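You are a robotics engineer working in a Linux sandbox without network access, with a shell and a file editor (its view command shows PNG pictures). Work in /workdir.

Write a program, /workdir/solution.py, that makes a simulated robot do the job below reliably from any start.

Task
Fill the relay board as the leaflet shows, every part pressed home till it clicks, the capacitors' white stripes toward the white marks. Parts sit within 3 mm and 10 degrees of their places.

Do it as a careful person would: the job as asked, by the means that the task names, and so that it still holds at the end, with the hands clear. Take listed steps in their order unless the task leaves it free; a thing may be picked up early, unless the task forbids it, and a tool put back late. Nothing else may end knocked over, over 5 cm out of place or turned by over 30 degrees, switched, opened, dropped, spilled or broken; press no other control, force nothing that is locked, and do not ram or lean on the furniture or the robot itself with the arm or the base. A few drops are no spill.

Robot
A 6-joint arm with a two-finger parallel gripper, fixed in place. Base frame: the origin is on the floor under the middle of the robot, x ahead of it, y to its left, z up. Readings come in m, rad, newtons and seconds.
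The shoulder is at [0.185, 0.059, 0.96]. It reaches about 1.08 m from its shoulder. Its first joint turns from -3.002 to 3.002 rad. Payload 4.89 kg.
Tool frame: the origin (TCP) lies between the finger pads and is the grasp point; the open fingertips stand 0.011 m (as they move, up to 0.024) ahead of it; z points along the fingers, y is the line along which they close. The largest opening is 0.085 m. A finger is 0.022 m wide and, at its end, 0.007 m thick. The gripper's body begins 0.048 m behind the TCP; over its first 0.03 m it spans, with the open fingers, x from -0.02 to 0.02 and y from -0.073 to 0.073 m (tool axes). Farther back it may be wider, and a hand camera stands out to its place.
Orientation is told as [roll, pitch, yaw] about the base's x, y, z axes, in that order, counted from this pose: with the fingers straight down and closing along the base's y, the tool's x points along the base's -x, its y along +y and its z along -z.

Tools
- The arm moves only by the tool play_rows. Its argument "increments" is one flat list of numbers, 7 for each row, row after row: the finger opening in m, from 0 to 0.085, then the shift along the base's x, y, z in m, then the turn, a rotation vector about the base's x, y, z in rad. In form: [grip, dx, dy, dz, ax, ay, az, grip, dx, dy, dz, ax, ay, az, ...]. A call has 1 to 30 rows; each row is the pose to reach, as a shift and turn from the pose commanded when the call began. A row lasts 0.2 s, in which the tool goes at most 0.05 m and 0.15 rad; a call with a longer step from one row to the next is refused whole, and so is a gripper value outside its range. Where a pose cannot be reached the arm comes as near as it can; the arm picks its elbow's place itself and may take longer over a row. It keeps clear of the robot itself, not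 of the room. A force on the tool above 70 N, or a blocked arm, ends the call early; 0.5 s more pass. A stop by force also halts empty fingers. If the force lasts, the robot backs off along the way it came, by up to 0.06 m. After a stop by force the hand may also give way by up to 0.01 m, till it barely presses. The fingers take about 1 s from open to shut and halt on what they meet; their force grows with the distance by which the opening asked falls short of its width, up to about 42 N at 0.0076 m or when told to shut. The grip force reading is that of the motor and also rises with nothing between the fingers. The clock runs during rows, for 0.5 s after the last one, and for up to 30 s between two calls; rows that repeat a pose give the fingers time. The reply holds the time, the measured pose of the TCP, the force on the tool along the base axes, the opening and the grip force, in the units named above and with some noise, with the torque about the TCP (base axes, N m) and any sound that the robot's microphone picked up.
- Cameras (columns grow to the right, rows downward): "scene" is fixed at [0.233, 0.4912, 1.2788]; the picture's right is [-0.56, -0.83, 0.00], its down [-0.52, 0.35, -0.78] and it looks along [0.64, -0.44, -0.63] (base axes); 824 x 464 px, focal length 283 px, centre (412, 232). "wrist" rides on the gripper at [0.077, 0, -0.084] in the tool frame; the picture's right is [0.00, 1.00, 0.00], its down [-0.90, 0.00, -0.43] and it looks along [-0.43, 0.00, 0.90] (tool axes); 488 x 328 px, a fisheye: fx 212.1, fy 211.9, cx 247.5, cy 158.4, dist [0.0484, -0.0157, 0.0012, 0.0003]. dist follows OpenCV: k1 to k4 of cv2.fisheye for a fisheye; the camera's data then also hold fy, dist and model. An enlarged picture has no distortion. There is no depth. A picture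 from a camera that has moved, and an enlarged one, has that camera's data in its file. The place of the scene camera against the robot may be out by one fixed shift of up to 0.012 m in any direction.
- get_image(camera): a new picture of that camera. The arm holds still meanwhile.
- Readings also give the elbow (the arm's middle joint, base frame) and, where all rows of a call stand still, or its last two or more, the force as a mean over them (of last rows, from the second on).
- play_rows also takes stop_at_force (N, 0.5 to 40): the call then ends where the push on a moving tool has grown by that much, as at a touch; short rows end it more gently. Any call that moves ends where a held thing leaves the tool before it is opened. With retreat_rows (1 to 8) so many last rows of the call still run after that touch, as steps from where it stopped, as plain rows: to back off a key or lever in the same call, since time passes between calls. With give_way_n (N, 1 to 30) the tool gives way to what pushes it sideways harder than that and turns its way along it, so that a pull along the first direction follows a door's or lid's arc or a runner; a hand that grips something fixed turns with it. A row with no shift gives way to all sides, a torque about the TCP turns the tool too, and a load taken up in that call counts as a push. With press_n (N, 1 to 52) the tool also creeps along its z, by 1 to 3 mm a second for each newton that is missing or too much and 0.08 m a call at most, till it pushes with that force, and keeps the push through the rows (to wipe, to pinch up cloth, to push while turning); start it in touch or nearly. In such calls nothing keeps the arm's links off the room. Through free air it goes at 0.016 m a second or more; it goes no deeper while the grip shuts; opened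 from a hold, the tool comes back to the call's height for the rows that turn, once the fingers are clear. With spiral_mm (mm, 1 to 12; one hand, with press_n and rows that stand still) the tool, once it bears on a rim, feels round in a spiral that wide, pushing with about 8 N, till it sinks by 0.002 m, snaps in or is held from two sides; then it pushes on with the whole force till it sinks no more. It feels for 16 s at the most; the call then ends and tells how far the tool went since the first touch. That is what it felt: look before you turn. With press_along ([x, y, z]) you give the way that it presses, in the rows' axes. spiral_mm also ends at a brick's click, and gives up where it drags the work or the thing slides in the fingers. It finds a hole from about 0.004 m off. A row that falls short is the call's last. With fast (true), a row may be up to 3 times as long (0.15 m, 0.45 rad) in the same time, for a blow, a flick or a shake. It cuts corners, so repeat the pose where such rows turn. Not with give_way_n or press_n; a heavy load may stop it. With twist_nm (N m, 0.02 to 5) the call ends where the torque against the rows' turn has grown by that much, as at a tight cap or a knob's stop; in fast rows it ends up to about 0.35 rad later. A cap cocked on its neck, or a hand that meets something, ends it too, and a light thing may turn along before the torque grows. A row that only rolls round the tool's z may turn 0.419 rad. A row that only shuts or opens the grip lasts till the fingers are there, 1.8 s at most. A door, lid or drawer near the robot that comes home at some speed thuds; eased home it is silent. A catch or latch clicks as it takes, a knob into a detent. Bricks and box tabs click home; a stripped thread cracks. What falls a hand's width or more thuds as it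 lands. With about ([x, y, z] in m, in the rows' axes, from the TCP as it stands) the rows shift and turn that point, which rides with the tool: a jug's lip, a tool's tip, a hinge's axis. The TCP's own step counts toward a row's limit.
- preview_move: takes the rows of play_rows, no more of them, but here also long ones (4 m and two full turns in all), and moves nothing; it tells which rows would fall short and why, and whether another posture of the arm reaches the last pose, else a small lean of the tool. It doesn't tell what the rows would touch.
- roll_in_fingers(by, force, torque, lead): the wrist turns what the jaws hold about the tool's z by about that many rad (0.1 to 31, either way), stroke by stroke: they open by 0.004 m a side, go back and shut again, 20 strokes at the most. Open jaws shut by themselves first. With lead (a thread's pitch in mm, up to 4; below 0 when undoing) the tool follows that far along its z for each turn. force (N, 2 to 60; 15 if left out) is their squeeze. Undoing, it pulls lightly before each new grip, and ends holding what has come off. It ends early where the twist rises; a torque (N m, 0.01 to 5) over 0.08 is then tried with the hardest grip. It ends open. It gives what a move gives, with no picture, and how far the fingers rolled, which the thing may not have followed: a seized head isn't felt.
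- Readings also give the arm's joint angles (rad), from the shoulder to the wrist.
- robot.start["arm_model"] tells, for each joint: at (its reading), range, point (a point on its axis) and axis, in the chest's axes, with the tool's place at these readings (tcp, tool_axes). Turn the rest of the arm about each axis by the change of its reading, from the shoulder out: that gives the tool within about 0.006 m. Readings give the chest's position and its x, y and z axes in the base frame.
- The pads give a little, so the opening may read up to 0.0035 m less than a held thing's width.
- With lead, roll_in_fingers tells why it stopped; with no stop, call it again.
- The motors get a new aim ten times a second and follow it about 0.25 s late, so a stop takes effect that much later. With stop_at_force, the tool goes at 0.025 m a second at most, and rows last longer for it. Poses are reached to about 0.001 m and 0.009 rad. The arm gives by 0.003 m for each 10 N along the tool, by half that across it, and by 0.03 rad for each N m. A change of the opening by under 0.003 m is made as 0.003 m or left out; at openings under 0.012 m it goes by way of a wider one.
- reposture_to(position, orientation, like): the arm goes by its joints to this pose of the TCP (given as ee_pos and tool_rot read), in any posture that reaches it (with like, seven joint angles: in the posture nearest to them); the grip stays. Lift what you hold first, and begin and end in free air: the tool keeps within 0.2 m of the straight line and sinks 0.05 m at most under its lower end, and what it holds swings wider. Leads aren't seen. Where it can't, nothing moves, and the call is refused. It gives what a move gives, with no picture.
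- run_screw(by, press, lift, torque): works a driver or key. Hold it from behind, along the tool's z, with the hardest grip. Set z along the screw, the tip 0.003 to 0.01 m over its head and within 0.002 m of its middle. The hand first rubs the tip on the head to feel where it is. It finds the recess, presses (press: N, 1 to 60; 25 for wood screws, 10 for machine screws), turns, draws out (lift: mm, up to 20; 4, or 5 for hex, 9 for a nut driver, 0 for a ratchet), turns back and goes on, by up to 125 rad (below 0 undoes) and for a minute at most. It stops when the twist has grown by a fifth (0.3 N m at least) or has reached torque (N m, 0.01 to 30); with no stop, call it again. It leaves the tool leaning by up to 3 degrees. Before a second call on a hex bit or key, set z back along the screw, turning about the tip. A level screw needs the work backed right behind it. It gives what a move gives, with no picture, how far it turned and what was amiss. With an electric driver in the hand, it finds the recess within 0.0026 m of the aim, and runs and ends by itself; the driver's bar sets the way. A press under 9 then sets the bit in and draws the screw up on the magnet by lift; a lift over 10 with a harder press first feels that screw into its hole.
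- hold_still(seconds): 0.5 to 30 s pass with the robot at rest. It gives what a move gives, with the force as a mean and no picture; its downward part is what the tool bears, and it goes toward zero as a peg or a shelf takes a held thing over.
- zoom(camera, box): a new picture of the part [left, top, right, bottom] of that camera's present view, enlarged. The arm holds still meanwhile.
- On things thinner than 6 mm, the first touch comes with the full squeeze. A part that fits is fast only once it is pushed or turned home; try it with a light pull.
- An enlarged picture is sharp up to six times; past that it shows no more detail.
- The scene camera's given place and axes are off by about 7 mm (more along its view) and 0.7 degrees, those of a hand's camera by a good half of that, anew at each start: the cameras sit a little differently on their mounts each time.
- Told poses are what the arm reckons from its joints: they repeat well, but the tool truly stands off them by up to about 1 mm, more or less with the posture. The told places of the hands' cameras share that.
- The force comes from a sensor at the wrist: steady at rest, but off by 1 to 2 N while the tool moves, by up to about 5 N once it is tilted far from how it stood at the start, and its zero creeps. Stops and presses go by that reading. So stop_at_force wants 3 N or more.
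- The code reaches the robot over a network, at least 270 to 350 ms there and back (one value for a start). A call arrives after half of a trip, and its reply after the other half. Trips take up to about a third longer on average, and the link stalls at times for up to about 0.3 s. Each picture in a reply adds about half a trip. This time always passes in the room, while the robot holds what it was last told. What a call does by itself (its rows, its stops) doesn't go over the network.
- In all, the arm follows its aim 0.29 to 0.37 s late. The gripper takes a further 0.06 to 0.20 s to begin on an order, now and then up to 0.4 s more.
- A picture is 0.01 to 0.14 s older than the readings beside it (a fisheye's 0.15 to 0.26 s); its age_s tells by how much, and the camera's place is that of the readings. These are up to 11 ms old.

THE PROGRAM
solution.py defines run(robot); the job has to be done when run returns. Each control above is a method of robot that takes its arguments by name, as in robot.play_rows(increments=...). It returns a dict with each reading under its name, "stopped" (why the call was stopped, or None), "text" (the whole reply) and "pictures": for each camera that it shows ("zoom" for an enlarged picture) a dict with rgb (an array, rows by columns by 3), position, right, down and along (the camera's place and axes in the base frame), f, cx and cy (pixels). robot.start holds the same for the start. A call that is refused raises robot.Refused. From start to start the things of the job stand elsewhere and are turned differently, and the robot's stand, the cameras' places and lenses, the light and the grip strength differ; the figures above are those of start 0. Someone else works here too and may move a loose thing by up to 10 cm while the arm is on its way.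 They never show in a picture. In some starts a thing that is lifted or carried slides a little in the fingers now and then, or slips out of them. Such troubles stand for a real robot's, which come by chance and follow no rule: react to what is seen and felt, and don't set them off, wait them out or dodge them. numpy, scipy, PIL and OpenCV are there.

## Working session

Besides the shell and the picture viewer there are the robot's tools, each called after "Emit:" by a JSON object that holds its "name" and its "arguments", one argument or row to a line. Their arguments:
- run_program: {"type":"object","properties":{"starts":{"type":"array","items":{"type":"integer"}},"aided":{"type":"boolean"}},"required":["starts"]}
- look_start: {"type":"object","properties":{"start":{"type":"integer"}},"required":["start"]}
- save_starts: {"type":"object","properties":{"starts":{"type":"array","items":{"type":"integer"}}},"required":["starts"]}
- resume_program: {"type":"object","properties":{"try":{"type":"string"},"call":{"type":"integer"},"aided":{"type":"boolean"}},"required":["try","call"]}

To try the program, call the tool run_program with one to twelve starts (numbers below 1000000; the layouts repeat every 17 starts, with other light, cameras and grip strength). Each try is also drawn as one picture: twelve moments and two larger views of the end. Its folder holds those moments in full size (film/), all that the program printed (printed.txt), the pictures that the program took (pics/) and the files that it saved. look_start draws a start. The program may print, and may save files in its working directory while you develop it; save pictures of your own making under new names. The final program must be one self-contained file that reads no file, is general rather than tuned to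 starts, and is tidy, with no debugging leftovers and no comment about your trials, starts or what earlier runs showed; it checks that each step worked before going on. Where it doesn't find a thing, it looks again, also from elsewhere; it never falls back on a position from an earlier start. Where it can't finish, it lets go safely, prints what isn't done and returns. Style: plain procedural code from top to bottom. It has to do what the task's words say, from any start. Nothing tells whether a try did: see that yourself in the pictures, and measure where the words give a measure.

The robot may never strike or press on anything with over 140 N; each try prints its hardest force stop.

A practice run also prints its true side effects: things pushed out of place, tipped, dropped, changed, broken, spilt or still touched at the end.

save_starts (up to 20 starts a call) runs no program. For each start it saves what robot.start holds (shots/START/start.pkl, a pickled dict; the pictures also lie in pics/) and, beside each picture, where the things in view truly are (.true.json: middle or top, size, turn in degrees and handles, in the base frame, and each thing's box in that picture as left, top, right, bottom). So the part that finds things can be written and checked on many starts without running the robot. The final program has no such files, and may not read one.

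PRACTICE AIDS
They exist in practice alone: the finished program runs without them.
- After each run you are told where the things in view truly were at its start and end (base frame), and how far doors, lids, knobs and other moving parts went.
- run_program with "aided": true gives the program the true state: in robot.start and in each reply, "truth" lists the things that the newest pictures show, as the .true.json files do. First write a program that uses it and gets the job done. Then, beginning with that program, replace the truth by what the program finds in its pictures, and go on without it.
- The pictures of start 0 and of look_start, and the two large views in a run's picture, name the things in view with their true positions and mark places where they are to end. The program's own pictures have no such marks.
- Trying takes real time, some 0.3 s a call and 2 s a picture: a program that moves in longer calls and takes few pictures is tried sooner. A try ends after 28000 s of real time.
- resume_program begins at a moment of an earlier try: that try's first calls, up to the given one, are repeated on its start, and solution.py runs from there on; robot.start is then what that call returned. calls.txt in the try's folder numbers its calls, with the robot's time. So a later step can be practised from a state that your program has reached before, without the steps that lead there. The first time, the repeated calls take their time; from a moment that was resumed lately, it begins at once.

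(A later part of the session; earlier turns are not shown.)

```bash
cd /workdir && sed -n 471,1000p solution.py
```

```text
def ramp(value, width):
    return np.clip(0.5 + value / width, 0, 1)


def colour_map(view, colour):
    """For each pixel, from 0 to 1, how much it looks like this colour. Warm colours look yellower where bright."""
    if "hue" not in view.maps:
        red, green, blue = np.moveaxis(view.smooth / cameras.white[view.source], 2, 0)
        level = np.maximum(np.maximum(red, green), blue) + 10
        size, hue = cv2.cartToPolar((red - green) * 0.707, (2 * blue - red - green) * 0.408, angleInDegrees=True)
        drift = 0.09 * (level - 160) + 6 * ramp(view.smooth[..., 0] - 249, 8)
        view.maps.update(hue=hue, warm=hue + drift, saturation=size / level)
    if colour not in view.maps:
        hue, spread, least, most = TINTS[colour]
        saturation, seen = view.maps["saturation"], view.maps["warm" if colour in WARM else "hue"]
        off = abs((seen - hue + 180) % 360 - 180) * (saturation > 0.07)
        view.maps[colour] = (ramp(spread - off, 8) * ramp(saturation - least, 0.1)
                             * ramp(most - saturation, 0.12)).astype(np.float32)
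    return view.maps[colour]


def grid(frame, xs, ys, z):
    """Points in a level plane, by rows and columns, given in a frame that lies on the table."""
    return apply(frame, np.stack([*np.meshgrid(xs, ys), np.full((len(ys), len(xs)), z)], -1))


def shadow(view, things, colours=None, margin=3):
    """Mask of the pixels that these things take up; with colours, only their solids of those colours."""
    mask = np.zeros(view.rgb.shape[:2], np.uint8)
    for form, at in things:
        for solid in form.solids:
            if colours is None or solid.colour in colours:
                pixels, depth = project(view, apply(at, corners(solid.low, solid.high)))
                if (depth > 20).sum() > 2:
                    hull = cv2.convexHull(pixels[depth > 20].clip(-9e3, 9e3).round().astype(np.int32))
                    cv2.fillConvexPoly(mask, hull, 1)
    return cv2.dilate(mask, np.ones((2 * margin + 1,) * 2, np.uint8))


def mark_changes(view, before, known):
    """Give a view the colour "changed" where it differs from an earlier one, other than by the known things."""
    square = before.point + corners([-150, -150, 0], [150, 150, 0])[::2][:4]
    warp = cv2.getPerspectiveTransform(*(project(v, square)[0].astype(np.float32) for v in (before, view)))
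    earlier = cv2.warpPerspective(before.smooth, warp, view.rgb.shape[1::-1], borderMode=cv2.BORDER_REPLICATE)
    ratio = np.log((view.smooth + 12) / (earlier + 12))
    ratio -= np.median(ratio, (0, 1))
    change = np.ptp(ratio, axis=2) + np.maximum(ratio.mean(2), -0.3 * ratio.mean(2))
    view.maps["changed"] = (ramp(change - 0.2, 0.2) * (1 - shadow(view, known))).astype(np.float32)


def from_above(views, colour, points, known=()):
    """How much each point of a grid has this colour in the views, and how many views show it."""
    total, count, most = np.zeros((3, *points.shape[:2]), np.float32)
    for view in views:
        pixels = project(view, points)[0]
        masked = shadow(view, view.hand) | shadow(view, known, [colour, "paper", *LIKE.get(colour, [])], 1)
        seen = inside(view, pixels) & (sample(masked, pixels) == 0)
        level = seen * sample(colour_map(view, colour), pixels)
        total, count, most = total + level, count + seen, np.maximum(most, level)
    return 0.7 * total / np.maximum(count, 1) + 0.3 * most, count


def rectangles(level, seen, step, width, depth, turns):
    """How much brighter than its rim a rectangle is about each cell, at the best of these turns."""
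    half = int(np.hypot(width, depth) / 2 / step + 12 / step)
    x, y = np.meshgrid(*[np.arange(-half, half + 1) * step] * 2)
    scores = []
    for a in turns:
        out = np.maximum(abs(x * np.cos(a) + y * np.sin(a)) - width / 2, abs(y * np.cos(a) - x * np.sin(a)) - depth / 2)
        means = []
        for region in ((out < 0) & (out > -25), (out > 2) & (out < 12)):
            kernel = (region / region.sum()).astype(np.float32)
            share = cv2.filter2D(seen.astype(np.float32), -1, kernel, borderType=cv2.BORDER_CONSTANT)
            total = cv2.filter2D(level * seen, -1, kernel, borderType=cv2.BORDER_CONSTANT)
            means.append((total / np.maximum(share, 0.05), share))
        scores.append((means[0][0] - means[1][0]) * np.minimum(1, 1.3 * means[0][1]) * (means[1][1] > 0.2))
    return np.max(scores, 0), np.asarray(turns)[np.argmax(scores, 0)]


def find_rectangles(views, colour, frame, reach, size, turns, known=(), step=3.0, most=1):
    """Poses and contrasts of the best level rectangles of this colour within reach of a frame's origin."""
    xs, ys = (np.arange(-r - size[0] * 0.7, r + size[0] * 0.7, step) for r in reach)
    level, count = from_above(views, colour, grid(frame, xs, ys, size[2]), known)
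    score, turned = rectangles(level, count > 0, step, *size[:2], turns)
    score *= (abs(xs) < reach[0]) & (abs(ys) < reach[1])[:, None]
    found = []
    for _ in range(most):
        row, column = np.unravel_index(score.argmax(), score.shape)
        found.append((frame @ pose([xs[column], ys[row], 0], turn(Z * turned[row, column])), score.max()))
        score[np.hypot(xs - xs[column], ys[:, None] - ys[row]) < 0.75 * size[1]] = -1
    return found


# ---------------------------------------------------------------- finding how a part lies

LOOSE, FIRM = np.diag([0.02] * 3 + [20] * 3), np.diag([3.0] * 3 + [3000] * 3)
world = Record(table=None, board=None, foams=[None, None], leaflet=None, parts=[], scan=[], first_places=[])


def level_give(at, tilt=3000):
    """Stiffness that lets a thing slide and turn on the table, but hardly rise or tilt."""
    up = np.outer(at[2, :3], at[2, :3])
    return np.block([[0.02 * np.eye(3) + tilt / 1000 * up, 0 * up], [0 * up, 10 * up + tilt * (np.eye(3) - up)]])


def resting(part, up, heading, place):
    """Pose of a part that rests at this place with the given one of its axes up."""
    level = unit(np.cross(up, Z)) if abs(up[2]) < 0.9 else X
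    axes = turn(Z * heading) @ np.array([level, np.cross(up, level), up])
    if part.barrel and abs(up[2]) < 0.9:
        below = part.high[0]
    else:
        below = -((corners(part.form.low, part.form.high) - part.middle) @ up).min()
    return pose(place + Z * below - axes @ part.middle, axes)


def colour_match(form, at, view, others):
    """How well each pixel on a shape has its colour, and how much of the body's colour lies round it."""
    eye = view.camera[:3, 3]
    pixels, depth = project(view, apply(at, corners(form.low - 3, form.high + 3)))
    pixels = np.stack(np.meshgrid(*np.linspace(pixels.min(0), pixels.max(0), 48).T), -1)
    rays = np.c_[(pixels.reshape(-1, 2) - view.centre) / view.f, np.ones(48 * 48)] @ view.camera[:3, :3].T
    back = inverse(at)
    far = cast(form, apply(back, eye), rays @ back[:3, :3].T).min(0)
    hit = np.isfinite(far)
    points = eye + np.where(hit, far, depth.min())[:, None] * rays
    seen = inside(view, pixels).ravel() & ~hidden(points, eye, [*view.hand, *others])
    local, body = apply(back, points), sample(colour_map(view, form.solids[0].colour), pixels).ravel()
    agreement, other = body.copy(), (1 - body) * (1 - 0.6 * sample(colour_map(view, "table"), pixels).ravel())
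    for solid in form.paint:
        if solid.colour != form.solids[0].colour:
            within = ((local > solid.low - 0.05) & (local < solid.high + 0.05)).all(1)
            mark = sample(colour_map(view, "red"), pixels).ravel() if solid.colour == "red" else other
            agreement[within] = mark[within]
    rim = cv2.dilate(hit.reshape(48, 48).astype(np.uint8), np.ones((5, 5), np.uint8)).ravel() > hit
    return agreement[seen & hit], body[seen & rim]


def edge_support(form, at, views, others=(), reach=1.0):
    """The share of a shape's edges that the views bear out, and the same weighed by how many they show."""
    found = count = 0.0
    for view in views:
        match = match_edges(form, at, view, reach, others)
        if match:
            found += (match.weight * np.exp(-(match.error / np.maximum(0.4 * reach, 0.7 * match.scale)) ** 2)).sum()
            count += np.where(match.soft, 0.2, 1).sum()
    return found / (count + 5), (found - 0.4 * count) / (0.3 * len(form.edges) * len(views))


def judge(form, at, views, others=(), reach=1.0):
    """How well a shape at this pose explains the views, in edges and in colours."""
    on, around = (np.concatenate(m) for m in zip(*(colour_match(form, at, view, others) for view in views)))
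    contrast = on.sum() / (len(on) + 5) - around.sum() / (len(around) + 5)
    return edge_support(form, at, views, others, reach)[1] + max(contrast, 0)


def alike(part, a, b, degrees=35):
    """Whether two poses of a part are turned about the same, where its symmetries are allowed for."""
    return ((a @ part.ways) * b)[:, :3, :3].sum((1, 2)).max() > 1 + 2 * np.cos(degrees * DEG)


def other_ways(part, at):
    """The poses that fill about the same room, each once."""
    size = part.high - part.low
    rolls = turn(np.arange(0, 360, 20 if part.barrel else 360)[:, None] * DEG * Z)
    turns = [a for a in Rotation.create_group("O").as_matrix() if (abs(a) @ size < 1.45 * size).all()]
    ways = []
    for way in (at @ pose(part.middle, a @ roll) @ pose(-part.middle) for a in turns for roll in rolls):
        if not any(alike(part, way, known, 10) for known in ways):
            ways.append(way)
    return ways


def best_fit(part, starts, views, others, tilts=(3000, 10)):
    """Fit the part from each start, held level so stiffly at first and at last. Gives the best score and its pose."""
    rough = [refine(part.coarse, at, views[:2], (7, 4, 2.1), level_give(at, tilts[0]), others) for at in starts]
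    rough.sort(key=lambda at: -judge(part.coarse, at, views[:2], others, 2.0))
    fits = [refine(part.coarse, at, views, (3, 2.1, 1.2, 0.8), level_give(at, tilts[1]), others)
            for at in rough[:3 + len(starts) // 20]]
    return max(((judge(part.coarse, at, views, others), at) for at in fits), key=lambda fit: fit[0])


def best_way(part, at, views, others):
    """Settle which way round a part lies. Gives its pose, its score and its lead over the other ways."""
    ways = sorted(other_ways(part, at), key=lambda way: -judge(part.coarse, way, views, others, 2.5))
    fits = [refine(part.coarse, way, views, (2.1, 1.2, 0.8), LOOSE, others) for way in ways[:8]]
    scores = np.array([judge(part.form, at, views, others) for at in fits])
    best = refine(part.form, fits[scores.argmax()], views, (1.2, 0.8, 0.5), LOOSE, others)
    second = max((score for score, at in zip(scores, fits) if not alike(part, at, best)), default=0)
    return best, scores.max(), scores.max() - second


def striped(at, views, others):
    """Turn a capacitor till its stripe is where the views show a pale band. Gives its pose and how sure that is."""
    angles, sides = np.arange(360) * DEG, np.zeros((2, 360))
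    out = np.c_[np.sin(angles), -np.cos(angles), 0 * angles]
    for view in views:
        eye = view.camera[:3, 3]
        for radius, z, half in ((10.4, 40.2, 26), (11.3, 40.2, 24), (12.5, 12, 24), (12.5, 28, 24)):
            points, normals = apply(at, radius * out + z * Z), (Z if z > 40 else out) @ at[:3, :3].T
            pixels = project(view, points)[0]
            seen = (dot(normals, unit(eye - points)) > 0.2) & inside(view, pixels)
            seen &= ~hidden(points, eye, [*view.hand, *others])
            pale = np.where(seen, np.log(sample(view.smooth, pixels[None])[0, :, 1] + 8), np.nan)
            rise = np.nan_to_num([np.roll(pale, -k) - np.roll(pale, k) for k in (2, 3, 5, 8)]).clip(-1, 1).mean(0)
            sides += [np.roll(rise, half), -np.roll(rise, -half)]
    scores = sides.min(0) + sides.mean(0)
    best = angles[scores.argmax()]
    lead = (scores.max() - scores[np.cos(angles - best) < 0.5].max()) / 10
    return at @ pose(axes=turn(best * Z)) if lead > 0.07 else at, lead


def on_table(point, margin):
    x, y, _ = apply(inverse(world.table), point)
    return abs(x) < 600 - margin and -200 + margin < y < 385 - margin


def ground_under(point):
    """The point of the table, the board or a foam block that lies under a point."""
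    height = 0
    for form, at in [(BOARD, world.board), *zip(FOAMS, world.foams)]:
        if at is not None and (abs(apply(inverse(at), point)) < form.highs[0])[:2].all():
            height = form.highs[0, 2]
    return np.r_[point[:2], world.table[2, 3] + height]


def nearest_side(part, direction):
    """The outward normal of that side of a part which faces most nearly this way, in the part's frame."""
    if part.barrel and abs(direction[2]) < 0.7:
        return unit(direction * (X + Y))
    return np.sign(direction) * np.eye(3)[abs(direction).argmax()]


def levelled(part, at):
    """The nearest pose in which a part lies flat on the ground."""
    flat, middle = nearest_side(part, at[2, :3]), apply(at, part.middle)
    middle[2] = apply(resting(part, flat, 0, ground_under(middle)), part.middle)[2]
    return pose(middle, at[:3, :3] @ turn(np.cross(flat, at[2, :3]))) @ pose(-part.middle)


def rested(part, at):
    """The pose in which a part lies flat, if this one is hardly another."""
    level = levelled(part, at)
    return level if angle(at, level) < 4 * DEG and -2.5 < apply(at - level, part.middle)[2] < 1.2 else at


def propped(part, at):
    """Poses round this one in which the part leans on something."""
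    middle = apply(at, part.middle)
    return [pose(middle + 0.15 * tilt * Z, turn(turn(Z * a * DEG) @ X * tilt * DEG)) @ pose(-middle) @ at
            for tilt in (14, 28) for a in range(0, 360, 45)]


def tumbled(part, place, views, others):
    """Poses above a place, turned every way, each moved to where the views show the part's colour and edges."""
    random, count = np.random.default_rng(int(abs(views[-1].camera).sum())), 150
    body = part.skin[part.skin[:, 2] >= 0] - part.middle
    axes = Rotation.from_quat(random.normal(size=(count, 4))).as_matrix()
    points = 1.2 * body[random.permutation(len(body))[:100]] @ axes.transpose(0, 2, 1)
    middles = np.tile(place + 14 * Z, (count, 1))
    for spread in (12, 8, 5, 3, 2):
        tries = middles + random.normal(0, spread, (16, count, 3)) * (np.arange(16) > 0)[:, None, None]
        cover = sum(sample(colour_map(view, part.colour), project(view, tries[:, :, None] + points)[0]).mean(2)
                    for view in views)
        middles = tries[cover.argmax(0), np.arange(count)]
    poses = [pose(middle, a) @ pose(-part.middle) for middle, a in zip(middles, axes)]
    return [refine(part.coarse, at, views[:2], (7, 7), LOOSE, others) for at in poses]


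def lying_near(part, place):
    """Poses in which a part may rest at a place."""
    starts = []
    for at in (resting(part, up, heading * DEG, place) for up in part.rests for heading in range(0, 360, 30)):
        if len(part.ways) == 1 or not any(alike(part, at, known, 10) for known in starts):
            starts.append(at)
    return starts


def views_of(point, views, others, most=3):
    """The sharpest of the views that show this point."""
    good = [v for v in views if inside(v, project(v, point)[0], 12) and not in_the_way(v.hand, point, 8, [v])
            and not in_the_way(others, point + 8 * Z, 0, [v])]
    return sorted(good, key=lambda v: np.linalg.norm(v.camera[:3, 3] - point) / v.f)[:most]


def fixtures():
    found = [(BOARD, world.board), *zip(FOAMS, world.foams), (LEAFLET, world.leaflet), (CARTON, world.table)]
    return [(form, at) for form, at in found if at is not None]


def things(but=None):
    """Shapes and poses of all that is known to be on the table, but for one part and what it was mistaken for."""
    parts = [part for part in world.parts if part.at is not None and part is not but]
    if but is not None and but.at is not None:
        parts = [part for part in parts if part.home or np.linalg.norm(middle_of(part) - middle_of(but)) > 12]
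    return fixtures() + [(part.coarse, part.at) for part in parts]


def loose_parts():
    return [part for part in world.parts if part.at is not None and not part.home]


def shift_board(at):
    """The board has come to another pose, with the parts that are on it."""
    for part in world.parts:
        if part.home:
            part.at = at @ inverse(world.board) @ part.at
    world.board = at


def find_leaflet(views):
    turns = np.arange(-30, 31, 3) * DEG
    spot, _ = find_rectangles(views, "paper", world.table @ pose([0, 240, 0]), (120, 100), (421, 70, 20), turns,
                              [(BOARD, world.board)], 5)[0]
    fits = [spot @ pose([x, -35, 0], turn(-29.7 * DEG * X)) for x in (-12, 0, 12)]
    fits = [refine(LEAFLET, at, views, (14, 9, 5, 3, 2), level_give(at)) for at in fits]
    world.leaflet = max(fits, key=lambda at: edge_support(LEAFLET, at, views, reach=3)[1])


def find_foam(side, views):
    """Find the left (0) or the right (1) foam block."""
    near, form = world.table @ pose([560 * side - 280, 0, 0]), FOAMS[side]
    spot, _ = find_rectangles(views, "pink", near, (150, 150), (196, 124, 18), np.arange(-40, 41, 4) * DEG, step=4)[0]
    world.foams[side] = refine(form, spot, views, (7, 4, 2.5, 1.5, 1), level_give(spot))


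def colour_spots(part, colour, views, frame, reach, known, most=1):
    """Places within reach of a frame's origin where a patch of the part's size stands out, and by how much."""
    size = np.sort(part.high - part.low)[::-1]
    turns = span(0, np.pi, 15 * DEG) if size[0] > 60 else [0]
    footprint = (*(size[:2] if size[0] > 60 else [np.sqrt(size[0] * size[1])] * 2), 0.7 * size[2])
    found = find_rectangles(views, colour, frame, reach, footprint, turns, known, most=most)
    return [(spot[:3, 3], contrast) for spot, contrast in found if contrast > 0.15]


def middle_of(part):
    return apply(part.at, part.middle)


def lose(part, near):
    """Forget how a part lies; it is to be looked for near this point."""
    part.at, part.last_seen = None, near


def likely_poses(part, colour, views, near=None):
    """Merits and poses, the best first, at which the views may show a part: near a point, or anywhere."""
    area = (world.table @ pose([0, 90, 0]), (590, 290)) if near is None else (pose(near), (150, 150))
    known, fits = things(), []
    spots = colour_spots(part, colour, views, *area, known, 5)
    for place, contrast in spots:
        ground = ground_under(place)
        seen = views_of(ground + 12 * Z, views, known)
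        if seen and contrast > 0.35 * spots[0][1] and on_table(place, 0):
            starts = lying_near(part, place) + (lying_near(part, ground) if ground[2] > place[2] + 5 else [])
            others = in_the_way(known, ground + 12 * Z, part.form.radius + 5, seen)
            score, at = best_fit(part, starts, seen, others, tilts=(3000, 300))
            fits.append((score + contrast, at))
    return sorted(fits, key=lambda fit: -fit[0])


def find_parts(parts, views):
    """Give each of these parts the place in the views that suits it best, if there is one."""
    for group in ([p for p in parts if p.colour not in PALE], *([p for p in parts if p.colour == c] for c in PALE)):
        fits = [(merit, name, at) for name, part in {p.name: p for p in group}.items()
                for merit, at in likely_poses(part, part.colour, views)]
        for score, name, at in sorted(fits, key=lambda fit: -fit[0]):
            part = next((p for p in group if p.name == name and p.at is None), None)
            if part and score > 0.6 and all(np.linalg.norm(apply(at, part.middle) - middle_of(p)) > 14
                                            for p in world.parts if p.at is not None):
                part.at = at
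    for view in views:
        view.maps = {}


def fit_closely(part, views):
    """Fit a part to close views of the place where it is thought to be.

    Gives its score, its lead over the other ways round, and the share of its edges that each view bears out.
    """
    known, ground = things(but=part), ground_under(middle_of(part))
    spots = colour_spots(part, part.colour, views, pose(ground), (22, 22), known)
    place = ground_under(spots[0][0]) if spots else ground
    others = in_the_way(known, middle_of(part), part.form.radius + 10, views)

    def better(so_far, starts, tilt=3000):
        fit = best_way(part, best_fit(part, starts, views, others, (tilt, 10))[1], views, others)
        return so_far if so_far and so_far[1] > fit[1] else fit

    standing = [shifted(goal, 3 * Z) for goal in socket_goals(part)[:2] + pocket_goals(part)
                if np.linalg.norm(goal[:3, 3] - place) < 40]
    at, score, lead = better(None, [part.at, *standing, *lying_near(part, place)])
    if score < 1.1 or rested(part, at) is at:
        at, score, lead = better((at, score, lead), propped(part, at) + propped(part, levelled(part, at)))
    if spots and score < (0.7 if len(views) < 3 else 0.9):
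        at, score, lead = better((at, score, lead), tumbled(part, place, views, others), 10)
    if part.name == "capacitor":
        at, lead = striped(at, views, others)
    part.at = min((rested(part, at) @ way for way in part.ways), key=lambda way: angle(way, part.at))
    singly = [refine(part.form, at, [view], (1.4, 0.8), FIRM, others) for view in views]
    return score, lead, np.median([edge_support(part.form, a, [view], others)[0] for a, view in zip(singly, views)])
# ---------------------------------------------------------------- moving the arm

DOWN = np.diag([-1.0, 1, -1])
JOINT_LOW, JOINT_HIGH = np.array([-2.9, -1.6, 0.15, -1.1, 0.35, -3.0]), np.array([2.9, 1.9, 2.8, 4.7, 2.8, 3.0])
arm = Record(robot=None, shoulder=None, aim=None, tool=None, opening=85.0, width=85.0, force=None, clicks=0,
             rests=0, held=None, hold=None, taken_at=None)


class Trouble(Exception):
    """A step didn't work."""


def take(reply):
    axes = Rotation.from_euler("xyz", reply["tool_rot"]).as_matrix() @ DOWN
    arm.tool, arm.width = pose(1000 * np.array(reply["ee_pos"]), axes), 1000 * reply["gripper_width"]
    arm.force, sounds = np.array(reply["wrist_force"]), str(reply.get("heard"))
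    arm.clicks += "snap" in sounds or "click" in sounds
    seated = [part for part in world.parts if part.home]
    if "pop" in sounds and seated:
        min(seated, key=lambda part: distance(part.at, arm.tool)).home = False


def posture(tools):
    """For tool poses: base turn, wrist pitch, wrist roll and tool spin, and the wrist's place in the arm's plane."""
    wrist = tools[..., :3, 3] - 242 * tools[..., :3, 2] - arm.shoulder
    out = np.sqrt(np.maximum(wrist[..., 0] ** 2 + wrist[..., 1] ** 2 - 134 ** 2, 1))
    base = np.arctan2(wrist[..., 1], wrist[..., 0]) - np.arctan2(134, out)
    m = turn(-base[..., None] * Z) @ tools[..., :3, :3] @ DOWN
    pitch = np.arctan2(m[..., 0, 2], m[..., 2, 2])
    angles = np.stack([base, pitch, -np.arcsin(m[..., 1, 2].clip(-1, 1)), np.arctan2(m[..., 1, 0], m[..., 1, 1])], -1)
    return angles, out - 100 * np.cos(pitch), wrist[..., 2] + 100 * np.sin(pitch)


def arm_links(tools, margin):
    """Whether the joints reach these tool poses with a margin, and points along the wrist and forearm."""
    angles, out, up = posture(tools)
    base, pitch, roll, spin = angles.T
    elbow = np.arccos(np.clip((out ** 2 + up ** 2 - 425 ** 2 - 392 ** 2) / (2 * 425 * 392), -1, 1))
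    lift = np.arctan2(out, up) - np.arctan2(392 * np.sin(elbow), 425 + 392 * np.cos(elbow))
    joints = np.c_[base, lift, elbow, lift + elbow - pitch, np.pi / 2 - roll, -spin]
    links = [np.c_[out - back * np.sin(lift + elbow), np.full(len(out), side), up - back * np.cos(lift + elbow)]
             for back, side in ((0, 140), (0, 65), (0, 0), (90, 0), (180, 0))]
    points = np.einsum("nij,knj->nki", turn(base[:, None] * Z), links) + arm.shoulder
    return ((joints > JOINT_LOW + margin) & (joints < JOINT_HIGH - margin)).all(1), points


def eased(count):
    """Shares of a way for rows that start and stop gently, and are never longer than 1 / count."""
    if count <= 1:
        return np.ones(1)
    rows = int(np.ceil(count)) + 3
    speeds = np.minimum(np.minimum(np.arange(rows) + 1, rows - np.arange(rows)) / 3, 1)
    return np.cumsum(speeds) / speeds.sum()


def line(a, b, step=45):
    shift, spin = b[:3, 3] - a[:3, 3], turn_between(a, b)
    return [pose(a[:3, 3] + s * shift, turn(s * spin) @ a[:3, :3])
            for s in eased(max(distance(a, b) / step, angle(a, b) / 0.125))]


def swing(a, b, step):
    """A straight way between two poses on which the wrist's joints turn evenly."""
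    start, end = posture(a)[0], posture(b)[0]

    def between(share):
        angles = start + share * (end - start)
        axes = turn(angles[0] * Z) @ Rotation.from_euler("YXZ", angles[1:]).as_matrix() @ DOWN
        return pose(a[:3, 3] + share * (b[:3, 3] - a[:3, 3]), axes)

    spin = max(angle(between(s), between(s + 0.1)) for s in np.arange(10) / 10) * 10
    return [between(s) for s in eased(max(distance(a, b) / step, spin / 0.122))]


def play(poses, **options):
    """One call of rows. Gives why it stopped early, or None."""
    rows = [[arm.opening / 1000, *(p[:3, 3] - arm.aim[:3, 3]) / 1000, *turn_between(arm.aim, p)] for p in poses]
    width = arm.width
    try:
        reply = arm.robot.play_rows(increments=[float(value) for row in rows for value in row], **options)
    except arm.robot.Refused as refusal:
        raise Trouble(f"a move was refused ({refusal})") from refusal
    take(reply)
    arm.aim, arm.rests = (arm.tool, 0) if reply["stopped"] else (poses[-1], arm.rests)
    if arm.held and (arm.width < width - 4 or "left the tool" in str(reply["stopped"])):
        if not arm.held.home:
            lose(arm.held, arm.tool[:3, 3])
        arm.held = None
        raise Trouble("it slipped out of the fingers")
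    return reply["stopped"]


def follow(path, rest=1):
    """Go through free air along these poses, and rest there for some rows."""
    path = path + path[-1:] * rest
    while path:
        count = next((i for i, p in enumerate(path[:30]) if angle(arm.aim, p) > 2.0), 30)
        stopped = play(path[:count])
        path = path[count:]
        if stopped:
            raise Trouble(f"the arm was {stopped}")
    miss = twist_between(arm.aim, arm.tool)
    if np.linalg.norm(miss[:3]) > 12 or np.linalg.norm(miss[3:]) > 0.06:
        arm.aim, arm.rests = arm.tool, 0
        raise Trouble("the arm fell short")
    if rest > 1:
        arm.rests += 1
        arm.aim = nudged(arm.aim, miss / min(arm.rests, 4))


def move(target, step=45, rest=1):
    follow(line(arm.aim, target, step), rest)


def feel(target, force, step=4.5, start=None):
    """Go slowly to a pose, by way of start if given, until the force grows by so much. Gives whether it did."""
    path = [] if start is None else line(arm.aim, start, 3)
    start = arm.aim if start is None else start
    count = int(np.clip(np.ceil(distance(start, target) / step), 1, 29 - len(path)))
    shift, spin = (target - start)[:3, 3], turn_between(start, target)
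    path += [pose(start[:3, 3] + s * shift, turn(s * spin) @ start[:3, :3]) for s in np.arange(1, count + 1) / count]
    return bool(play(path + [target], stop_at_force=force))


def set_fingers(opening):
    arm.opening = float(np.clip(opening, 0, 85))
    play([arm.aim] * 2)


# ---------------------------------------------------------------- keeping clear
```

```bash
cd /workdir && sed -n 1001,1400p solution.py
```

```text
CELL, CORNER, CELLS = 1.5, np.array([100.0, -1000.0]), (900, 1340)


def height_map(present, growth=(3, 11, 55)):
    """Heights of the table and of these things on it, each grown sideways for fingers, hand and arm."""
    heights = np.full(CELLS, world.table[2, 3], np.float32)
    for form, at in [(WALL, world.table), *present]:
        back = inverse(at)
        for solid in form.solids:
            box = (apply(at, corners(solid.low, solid.high))[:, :2] - CORNER) / CELL
            (x0, y0), (x1, y1) = np.clip([box.min(0) - 1, box.max(0) + 2], 0, CELLS).astype(int)
            xy = np.mgrid[x0:x1, y0:y1].reshape(2, -1).T * CELL + CORNER
            grown = Record(lows=solid.low[None], highs=solid.high[None], barrels=[solid.barrel])
            drop = cast(grown, apply(back, np.c_[xy, np.full(len(xy), 2000)]), -back[:3, 2], -0.2)
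            heights[x0:x1, y0:y1] = np.maximum(heights[x0:x1, y0:y1], 2000 - drop.reshape(x1 - x0, y1 - y0))
    return [cv2.dilate(heights, np.ones((n, n), np.uint8)) for n in growth]


def height_at(heights, points):
    cells = np.clip((points[..., :2] - CORNER) / CELL + 0.5, 0, np.array(CELLS) - 1).astype(int)
    return heights[cells[..., 0], cells[..., 1]]


def above(heights, points):
    """For each set of points, how far the lowest one is above the map."""
    return (points[..., 2] - height_at(heights, points)).min(-1)


def carried(tools, points):
    return points @ tools[:, :3, :3].transpose(0, 2, 1) + tools[:, None, :3, 3]


def has_room(tools, opening, heights, spare=0, margin=0.13):
    """Whether the arm reaches each of these poses with nothing in the hand's way.

    With spare, that much more must be free below it, and the fingers keep farther off too.
    """
    free, links = arm_links(tools, margin)
    free &= above(heights[2], links) > 55
    fingers = finger_poses(tools, opening)
    for on_finger, on_hand in zip(FINGER_POINTS, HAND_POINTS):
        for finger in fingers:
            free[free] = above(heights[bool(spare)], carried(finger[free], on_finger)) > (spare or 1.3)
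        free[free] = above(heights[1], carried(tools[free], on_hand)) > 6 + spare
    return free


def route(origin, target, heights):
    """The lowest free way between two poses: up, across and down. None if there is none."""
    for rise in (0, 12, 24, 36, 50, 70, 100, 140, 190, 250, 320):
        level = min(origin[2, 3], target[2, 3]) + rise
        start, end = (shifted(p, Z * max(0, level - p[2, 3])) for p in (origin, target))
        across = swing(start, end, 30 if arm.held else 45)
        check = np.array([start] + [p for a, b in zip([start] + across, across) for p in line(a, b, 20)[1::2] or [b]])
        if arm.held and above(heights[1], carried(check @ arm.hold, arm.held.skin)).min() < 7:
            continue
        if has_room(check, max(arm.opening, arm.width), heights, 9, 0).all():
            return (line(origin, start, 30) if start[2, 3] > origin[2, 3] else []) + across + (
                line(end, target, 30) if end[2, 3] > target[2, 3] else [])
    return None


def drawn_in(tool):
    """The same pose, but well within the arm's reach and above everything on the table."""
    middle = waiting_pose()
    return pose((tool[:3, 3] * (X + Y) + middle[:3, 3] * (X + Y + 2 * Z)) / 2, tool[:3, :3])


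def find_way(target, heights):
    """A free way from where the arm is: direct if there is one, else by way of poses nearer to the robot."""
    first, last = drawn_in(arm.aim), drawn_in(target)
    for stops in ([], [first], [last], [first, last], [first, waiting_pose(), last]):
        pieces = [route(a, b, heights) for a, b in zip([arm.aim] + stops, stops + [target])]
        if all(pieces):
            return sum(pieces, [])
    return None


def travel(target, heights, rest=1):
    path = find_way(target, heights)
    if path is None:
        raise Trouble("there is no free way")
    follow(path, rest)


def waiting_pose():
    return pose(apply(world.table, [0, -130, 240]), DOWN)


def air(height):
    """A layer over the table that the hand keeps out of while things in it may be unknown."""
    return shape([block("air", 0, 150, 0, 1400, 700, height)], 999), world.table


def clear_heights():
    return height_map([*things(but=arm.held), air(40)])


def withdraw():
    """Take the hand up and back to where it waits; by the joints if the arm finds no straight way."""
    try:
        travel(waiting_pose(), clear_heights())
    except Trouble:
        play(line(arm.aim, shifted(arm.aim, Z * np.clip(waiting_pose()[2, 3] - arm.aim[2, 3], 1, 200)), 20))
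        try:
            take(arm.robot.reposture_to(position=(waiting_pose()[:3, 3] / 1000).tolist(), orientation=[0, 0, 0],
                                        like=list(arm.robot.start["joint angles"])))
        except arm.robot.Refused as refusal:
            raise Trouble("the arm is stuck") from refusal
        arm.aim, arm.rests = arm.tool, 0


# ---------------------------------------------------------------- looking

def camera_pose(picture):
    axes = np.array([picture["right"], picture["down"], picture["along"]]).T
    return pose(1000 * np.array(picture["position"]), Rotation.from_matrix(axes).as_matrix())


def new_view(picture, source, point=None):
    rgb = np.asarray(picture["rgb"])[..., :3]
    view = Record(rgb=rgb, smooth=cv2.GaussianBlur(rgb.astype(np.float32), (0, 0), 0.8), camera=camera_pose(picture),
                  f=picture["f"], centre=np.array([picture["cx"], picture["cy"]]) - 0.5, source=source, point=point,
                  maps={}, hand=[])
    if source == "wrist":
        view.camera, view.tool = arm.tool @ cameras.mount, arm.tool
        view.hand = [(FINGER, at) for at in finger_poses(arm.tool, arm.width)]
    return view


def picture(point, radius):
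    """An enlarged picture from the wrist camera of the space round a point."""
    lens = arm.robot.start["pictures"]["wrist"]
    local = apply(inverse(arm.tool @ cameras.mount), point)
    off = np.arctan2(np.hypot(*local[:2]), local[2])
    bent = off * (1 + sum(k * off ** (2 * i + 2) for i, k in enumerate(lens["dist"])))
    half = int(np.clip(lens["f"] * np.arctan(radius / np.linalg.norm(local)), 40, 112))
    middle = unit(local[:2]) * bent * lens["f"] + [lens["cx"], lens["cy"]]
    column, row = np.clip(middle, half, np.array(lens["rgb"].shape[1::-1]) - half).astype(int).tolist()
    reply = arm.robot.zoom(camera="wrist", box=[column - half, row - half, column + half, row + half])
    return new_view(reply["pictures"]["zoom"], "wrist", point)


def slanted(heading, slant):
    """Direction that leans from the vertical toward a heading."""
    return np.array([np.cos(heading) * np.sin(slant), np.sin(heading) * np.sin(slant), np.cos(slant)])


def viewpoints(point, toward, far, inward=10 * DEG):
    """Tool poses, at all spins, whose camera sees a point from this direction and distance."""
    sight = turn(-inward * Y) @ Z
    level = unit(np.cross(toward, X))
    frame = np.array([level, np.cross(-toward, level), -toward]).T
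    axes = frame @ turn(span(0, 2 * np.pi, 20 * DEG)[:, None] * Z) @ np.array([np.cross(Y, sight), Y, sight])
    return np.array([pose(point + far * toward - a @ cameras.mount[:3, 3], a) for a in axes])


def effort(tools):
    """A measure of the time that the arm needs to get to these poses."""
    turning = np.linalg.norm(posture(tools)[0] - posture(arm.aim)[0], axis=-1)
    return np.maximum(turning / 0.6, np.linalg.norm(tools[..., :3, 3] - arm.aim[:3, 3], axis=-1) / 220)


def look(point, radius, choices, heights, spin=None):
    """Take a picture from the first of the choices (direction, distance) that the hand can get to."""
    tries = 0
    for toward, far in choices:
        tools = viewpoints(point, toward, far)
        cost = effort(tools) if spin is None else abs(posture(tools)[0][:, 3] - spin)
        cost[~has_room(tools, arm.opening, heights, 12)] = np.inf
        if np.isfinite(cost.min()):
            path, tries = find_way(tools[cost.argmin()], heights), tries + 1
            if path:
                follow(path, rest=3)
                return picture(point, radius)
            if tries == 4:
                break
    return None


def around(heading, slant, far):
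    """Directions and distances for a look, starting with the wanted one."""
    changes = [(turned, lower, back) for turned in (0, 25, -25, 50, -50, 80, -80) for lower in (0, 12, 25, 40)
               for back in (0, 50, 120)]
    changes.sort(key=lambda c: abs(c[0]) + 2.2 * c[1] + 0.7 * c[2])
    return [(slanted(heading + turned * DEG, slant - lower * DEG), far + back) for turned, lower, back in changes]


def scan(heights, turned=0.0):
    """Overlapping pictures of the whole table, taken at a slant so that the lamps don't glare."""
    views, stops = [], [(x, -50) for x in (400, 200, 0, -200, -400)] + [(x, 210) for x in (-400, -220, 0, 220, 400)]
    for number, (x, y) in enumerate(stops):
        heading = np.pi + turned + (35 * DEG if number % 2 else -35 * DEG)
        choices = [(slanted(heading + change * DEG, slant * DEG), far) for far in (430, 500)
                   for slant in (24, 34, 12) for change in (0, 40, -40)]
        views.append(look(apply(world.table, [x, y, 0]), 250, choices, heights))
    return [view for view in views if view]


def scan_again(heights):
    """The pictures of the first scan once more, each marked where something unknown has come to lie."""
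    views, known = [], world.first_places + [(p.coarse, p.at) for p in world.parts if p.at is not None]
    for before in world.scan:
        travel(before.tool, heights, rest=3)
        views.append(picture(before.point, 250))
        mark_changes(views[-1], before, known)
    return views


def calibrate(views):
    """Fit the level board's pose and the wrist camera's true place on its mount to views of the board."""
    give, prior = np.diag([0.03] * 3 + [1e8, 1e8, 30] + [0.3] * 3 + [3e4] * 3), cameras.mount
    for reach in (7, 5, 3, 2, 1.4, 1, 0.7):
        rows, errors, weights = [], [], []
        for view in views:
            view.camera = view.tool @ cameras.mount
            match = match_edges(BOARD, world.board, view, reach)
            if match:
                on_board, in_camera = match.normal @ world.board[:3, :3], match.normal @ view.camera[:3, :3]
                seen = apply(inverse(view.camera), match.world)
                rows.append(np.c_[on_board, np.cross(match.local, on_board), -in_camera, -np.cross(seen, in_camera)])
                errors.append(match.error)
                weights.append(match.weight)
        pull = np.r_[0, 0, 0, np.cross(Z, world.board[2, :3]), twist_between(cameras.mount, prior)]
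        step = solve(np.vstack(rows), np.concatenate(errors), np.concatenate(weights), 0.5 * reach, give, pull)
        world.board, cameras.mount = nudged(world.board, step[:6]), nudged(cameras.mount, step[6:])
    for view in views + world.scan:
        view.camera = view.tool @ cameras.mount


def balance(views):
    """Take the wrist camera's colour cast from the bare table round the board."""
    ring = grid(world.board, np.arange(-400, 400, 8), np.array([-170, -150, -130, 130, 150]), 0)
    colours = np.vstack([sample(v.smooth, pixels)[inside(v, pixels)] for v in views for pixels in project(v, ring)[:1]])
    cameras.white["wrist"] = np.median(colours / (colours[:, 1:2] + 1), 0) / TABLE_TINT
    for view in views:
        view.maps = {}


def find_board():
    """Find the board in the scene camera, scan the table, and calibrate the wrist camera on the board."""
    start = arm.robot.start
    cameras.mount = inverse(arm.tool) @ camera_pose(start["pictures"]["wrist"])
    scene, ahead = new_view(start["pictures"]["scene"], "scene"), pose([700, 0, 740], turn(-90 * DEG * Z))
    turns = np.arange(-90, 90, 6) * DEG
    world.table = find_rectangles([scene], "board", ahead, (350, 250), BOARD_SIZE, turns, step=6)[0][0]
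    world.scan = scan(height_map([air(270)]))
    turns = np.arange(-9, 10, 1.5) * DEG
    world.board = find_rectangles(world.scan, "board", world.table, (120, 120), BOARD_SIZE, turns)[0][0]
    calibrate(world.scan)
    balance(world.scan)
    world.table = world.board
    find_leaflet(world.scan)
    heights = height_map([*fixtures(), air(60)])
    stops = ((60, 0, 270, 32, 1.9), (-50, 20, 90, 32, 0.8), (0, 0, 0, 18, 0), (-70, 0, 270, 30, -0.3),
             (50, 0, 210, 32, -1.0), (-60, 0, 150, 32, -1.9))
    close = [look(apply(world.board, [x, y, 25]), 110, around(heading * DEG, slant * DEG, 230), heights, spin)
             for x, y, heading, slant, spin in stops]
    close = [view for view in close if view]
    calibrate(close)
    world.table = world.board
    if edge_support(BOARD, world.board, close)[0] < 0.25:
        raise Trouble("the board wasn't found")


def find_loose_things(views):
    """Find the foam blocks, and the parts whose places aren't known."""
    for side in (0, 1):
        find_foam(side, views)
    for _ in range(2):
        find_parts([part for part in world.parts if part.at is None], views)


def look_again():
    """Scan the table anew, since any loose thing on it may have been moved."""
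    views = scan(height_map([*things(), air(60)]))
    spot = find_rectangles(views, "board", world.board, (120, 120), BOARD_SIZE, span(-0.6, 0.6, 0.03))[0][0]
    moved = refine(BOARD, spot, views, (7, 5, 3, 2, 1.4), level_give(spot, tilt=1e6))
    if edge_support(BOARD, moved, views, reach=2)[0] > edge_support(BOARD, world.board, views, reach=2)[0] + 0.1:
        shift_board(moved)
    known = [(part, part.at) for part in loose_parts()]
    for part, _ in known:
        lose(part, middle_of(part))
    find_loose_things(views)
    for part, at in known:
        if part.at is None or np.linalg.norm(middle_of(part) - part.last_seen) < 15:
            part.at = at


def fresh_sights(part, choices, views):
    """Those of the choices (direction, distance) that show most of a part, and from a new side."""
    middle, points, others = middle_of(part), apply(part.at, part.skin[::7]), things(but=part)
    points[:, 2] = np.maximum(points[:, 2], ground_under(middle)[2]) + 3
    for toward, far in choices:
        if all(toward @ unit(view.camera[:3, 3] - middle) < np.cos(32 * DEG) for view in views):
            if hidden(points, middle + far * toward, others).mean() < 0.5:
                yield toward, far


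def examine(part):
    """Look closely at a part from its ends and sides, and settle how it lies.

    Gives whether it is clearly there. If not, the fit is kept as a guess.
    """
    heights, views, match, place = height_map([*things(), air(45)]), [], 0, middle_of(part)
    for turned in (20, 200, 320, 140):
        axis = part.at[:3, 2 if abs(part.at[2, 2]) < 0.7 else 0]
        choices = around(np.arctan2(axis[1], axis[0]) + turned * DEG, 40 * DEG, 200)
        view = look(middle_of(part), 62, fresh_sights(part, choices, views), heights)
        views += [view] if view else []
        if view and len(views) > 1:
            score, lead, share = fit_closely(part, views)
            match = min(score / 0.62, share / 0.46)
            if share > 0.5 and score > 0.9 and (lead > 0.08 or not part.pockets) or share < 0.25 and score < 0.25:
                break
    if match < 1:
        part.guesses.append((match, part.at))
        lose(part, place)
    return part.at is not None


def suspects(part):
    """Merits and poses at which a lost part may lie: round where it was last seen, then all over the table."""
    heights = height_map([*things(), air(60)])
    if part.last_seen is not None:
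        place = np.r_[part.last_seen[:2], world.table[2, 3]]
        views = [look(place, 190, around(heading * DEG, 25 * DEG, 330), heights) for heading in (100, 180, 260)]
        yield from likely_poses(part, part.colour, [view for view in views if view], place)[:2]
    views = scan_again(heights)
    yield from likely_poses(part, "changed", views)[:3]
    yield from likely_poses(part, part.colour, views)[:2]
    yield from likely_poses(part, part.colour, scan(heights, 25 * DEG))[:3]


def search(part):
    """Examine one likely place after another till the part is found. It may have fallen on any side."""
    part.rests += [up for up in (Z, X, Y, -Z) if np.max(np.array(part.rests) @ up) < 0.4]
    tried = []
    for merit, at in suspects(part):
        if all(distance(at @ pose(part.middle), known) > 15 for known in tried):
            tried.append(at @ pose(part.middle))
            part.at = at
            if examine(part):
                return
    match, part.at = max(part.guesses, key=lambda guess: guess[0], default=(0, None))
    if match < 0.8:
        lose(part, None)
        raise Trouble("it is nowhere to be seen")


# ---------------------------------------------------------------- choosing a grip

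def pad_face(part, across):
    """For fingers that close along this axis: the part's width, its middle, and the points that a pad may cover."""
    low, high = part.low.copy(), part.high.copy()
    if abs(across[2]) > 0.5:
        lowest = part.form.lows[:, 2] == part.form.low[2]
        low = np.r_[np.minimum(part.form.lows[lowest].min(0)[:2], -3), part.form.low[2]]
        high[:2] = -low[:2]
        first, second = X * high[0], Y * high[1]
    else:
        side = np.cross(across, Z)
        first, second = side * (4 if part.barrel else abs(side) @ high), Z * (high[2] - low[2]) / 2
    width = 2 * high[0] if part.barrel and abs(across[2]) < 0.5 else abs(across) @ (high - low)
    a, b = np.meshgrid(*(span(-1, 1, 2 / np.linalg.norm(v)) for v in (first, second)))
    return width, (low + high) / 2, a.reshape(-1, 1) * first + b.reshape(-1, 1) * second


def grips(part, at):
    """The ways to hold a part that lies at a pose: tool poses in the part's frame, widths, and merits.

    Grips like those that have failed at this place are left out.
    """
    up, tools, widths, merits = at[2, :3], [np.zeros((0, 4, 4))], [[]], [[]]
    for across in [*(turn(Z * a * DEG) @ X for a in range(0, 360, 15 if part.barrel else 90)), Z, -Z]:
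        width, middle, face = pad_face(part, across)
        if abs(across @ up) > 0.55 or width > 70:
            continue
        top = Z if abs(across[2]) < 0.5 else unit(up * (X + Y))
        for lean in range(-180, 180, 15 if up[2] > 0.9 or top is not Z else 5):
            ahead = -turn(across * lean * DEG) @ top
            if ahead @ up > -0.5:
                continue
            side = np.cross(across, ahead)
            x, z = face @ side, face @ ahead
            shift, depth = (a.ravel() for a in np.meshgrid(np.arange(-9, 10, 3), np.arange(5, 31, 1.5) + z.min()))
            covered = (abs(x - shift[:, None]) < 11) & (z < depth[:, None])
            count = covered.sum(1)
            off_centre = np.linalg.norm((covered @ face)[:, :2], axis=1) / (count + 1)
            good = (count >= 9) & (depth < z.max() + 4)
            poses = np.tile(pose(middle, np.array([side, across, ahead]).T), (good.sum(), 1, 1))
            poses[:, :3, 3] += np.outer(shift, side)[good] + np.outer(depth - fingertip(width), ahead)[good]
            tools.append(poses)
            widths.append(np.full(good.sum(), width))
            merits.append((np.sqrt(np.minimum(count / 60, 1)) - 0.015 * off_centre - 0.004 * abs(shift)
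                           - 0.002 * (depth - z.min()) - 0.6 * abs(across @ up) - 0.3 * abs(across[2]))[good])
    choices = Record(tools=np.vstack(tools), widths=np.concatenate(widths), merits=np.concatenate(merits))
    return chosen(choices, untried(part, at @ choices.tools))
```

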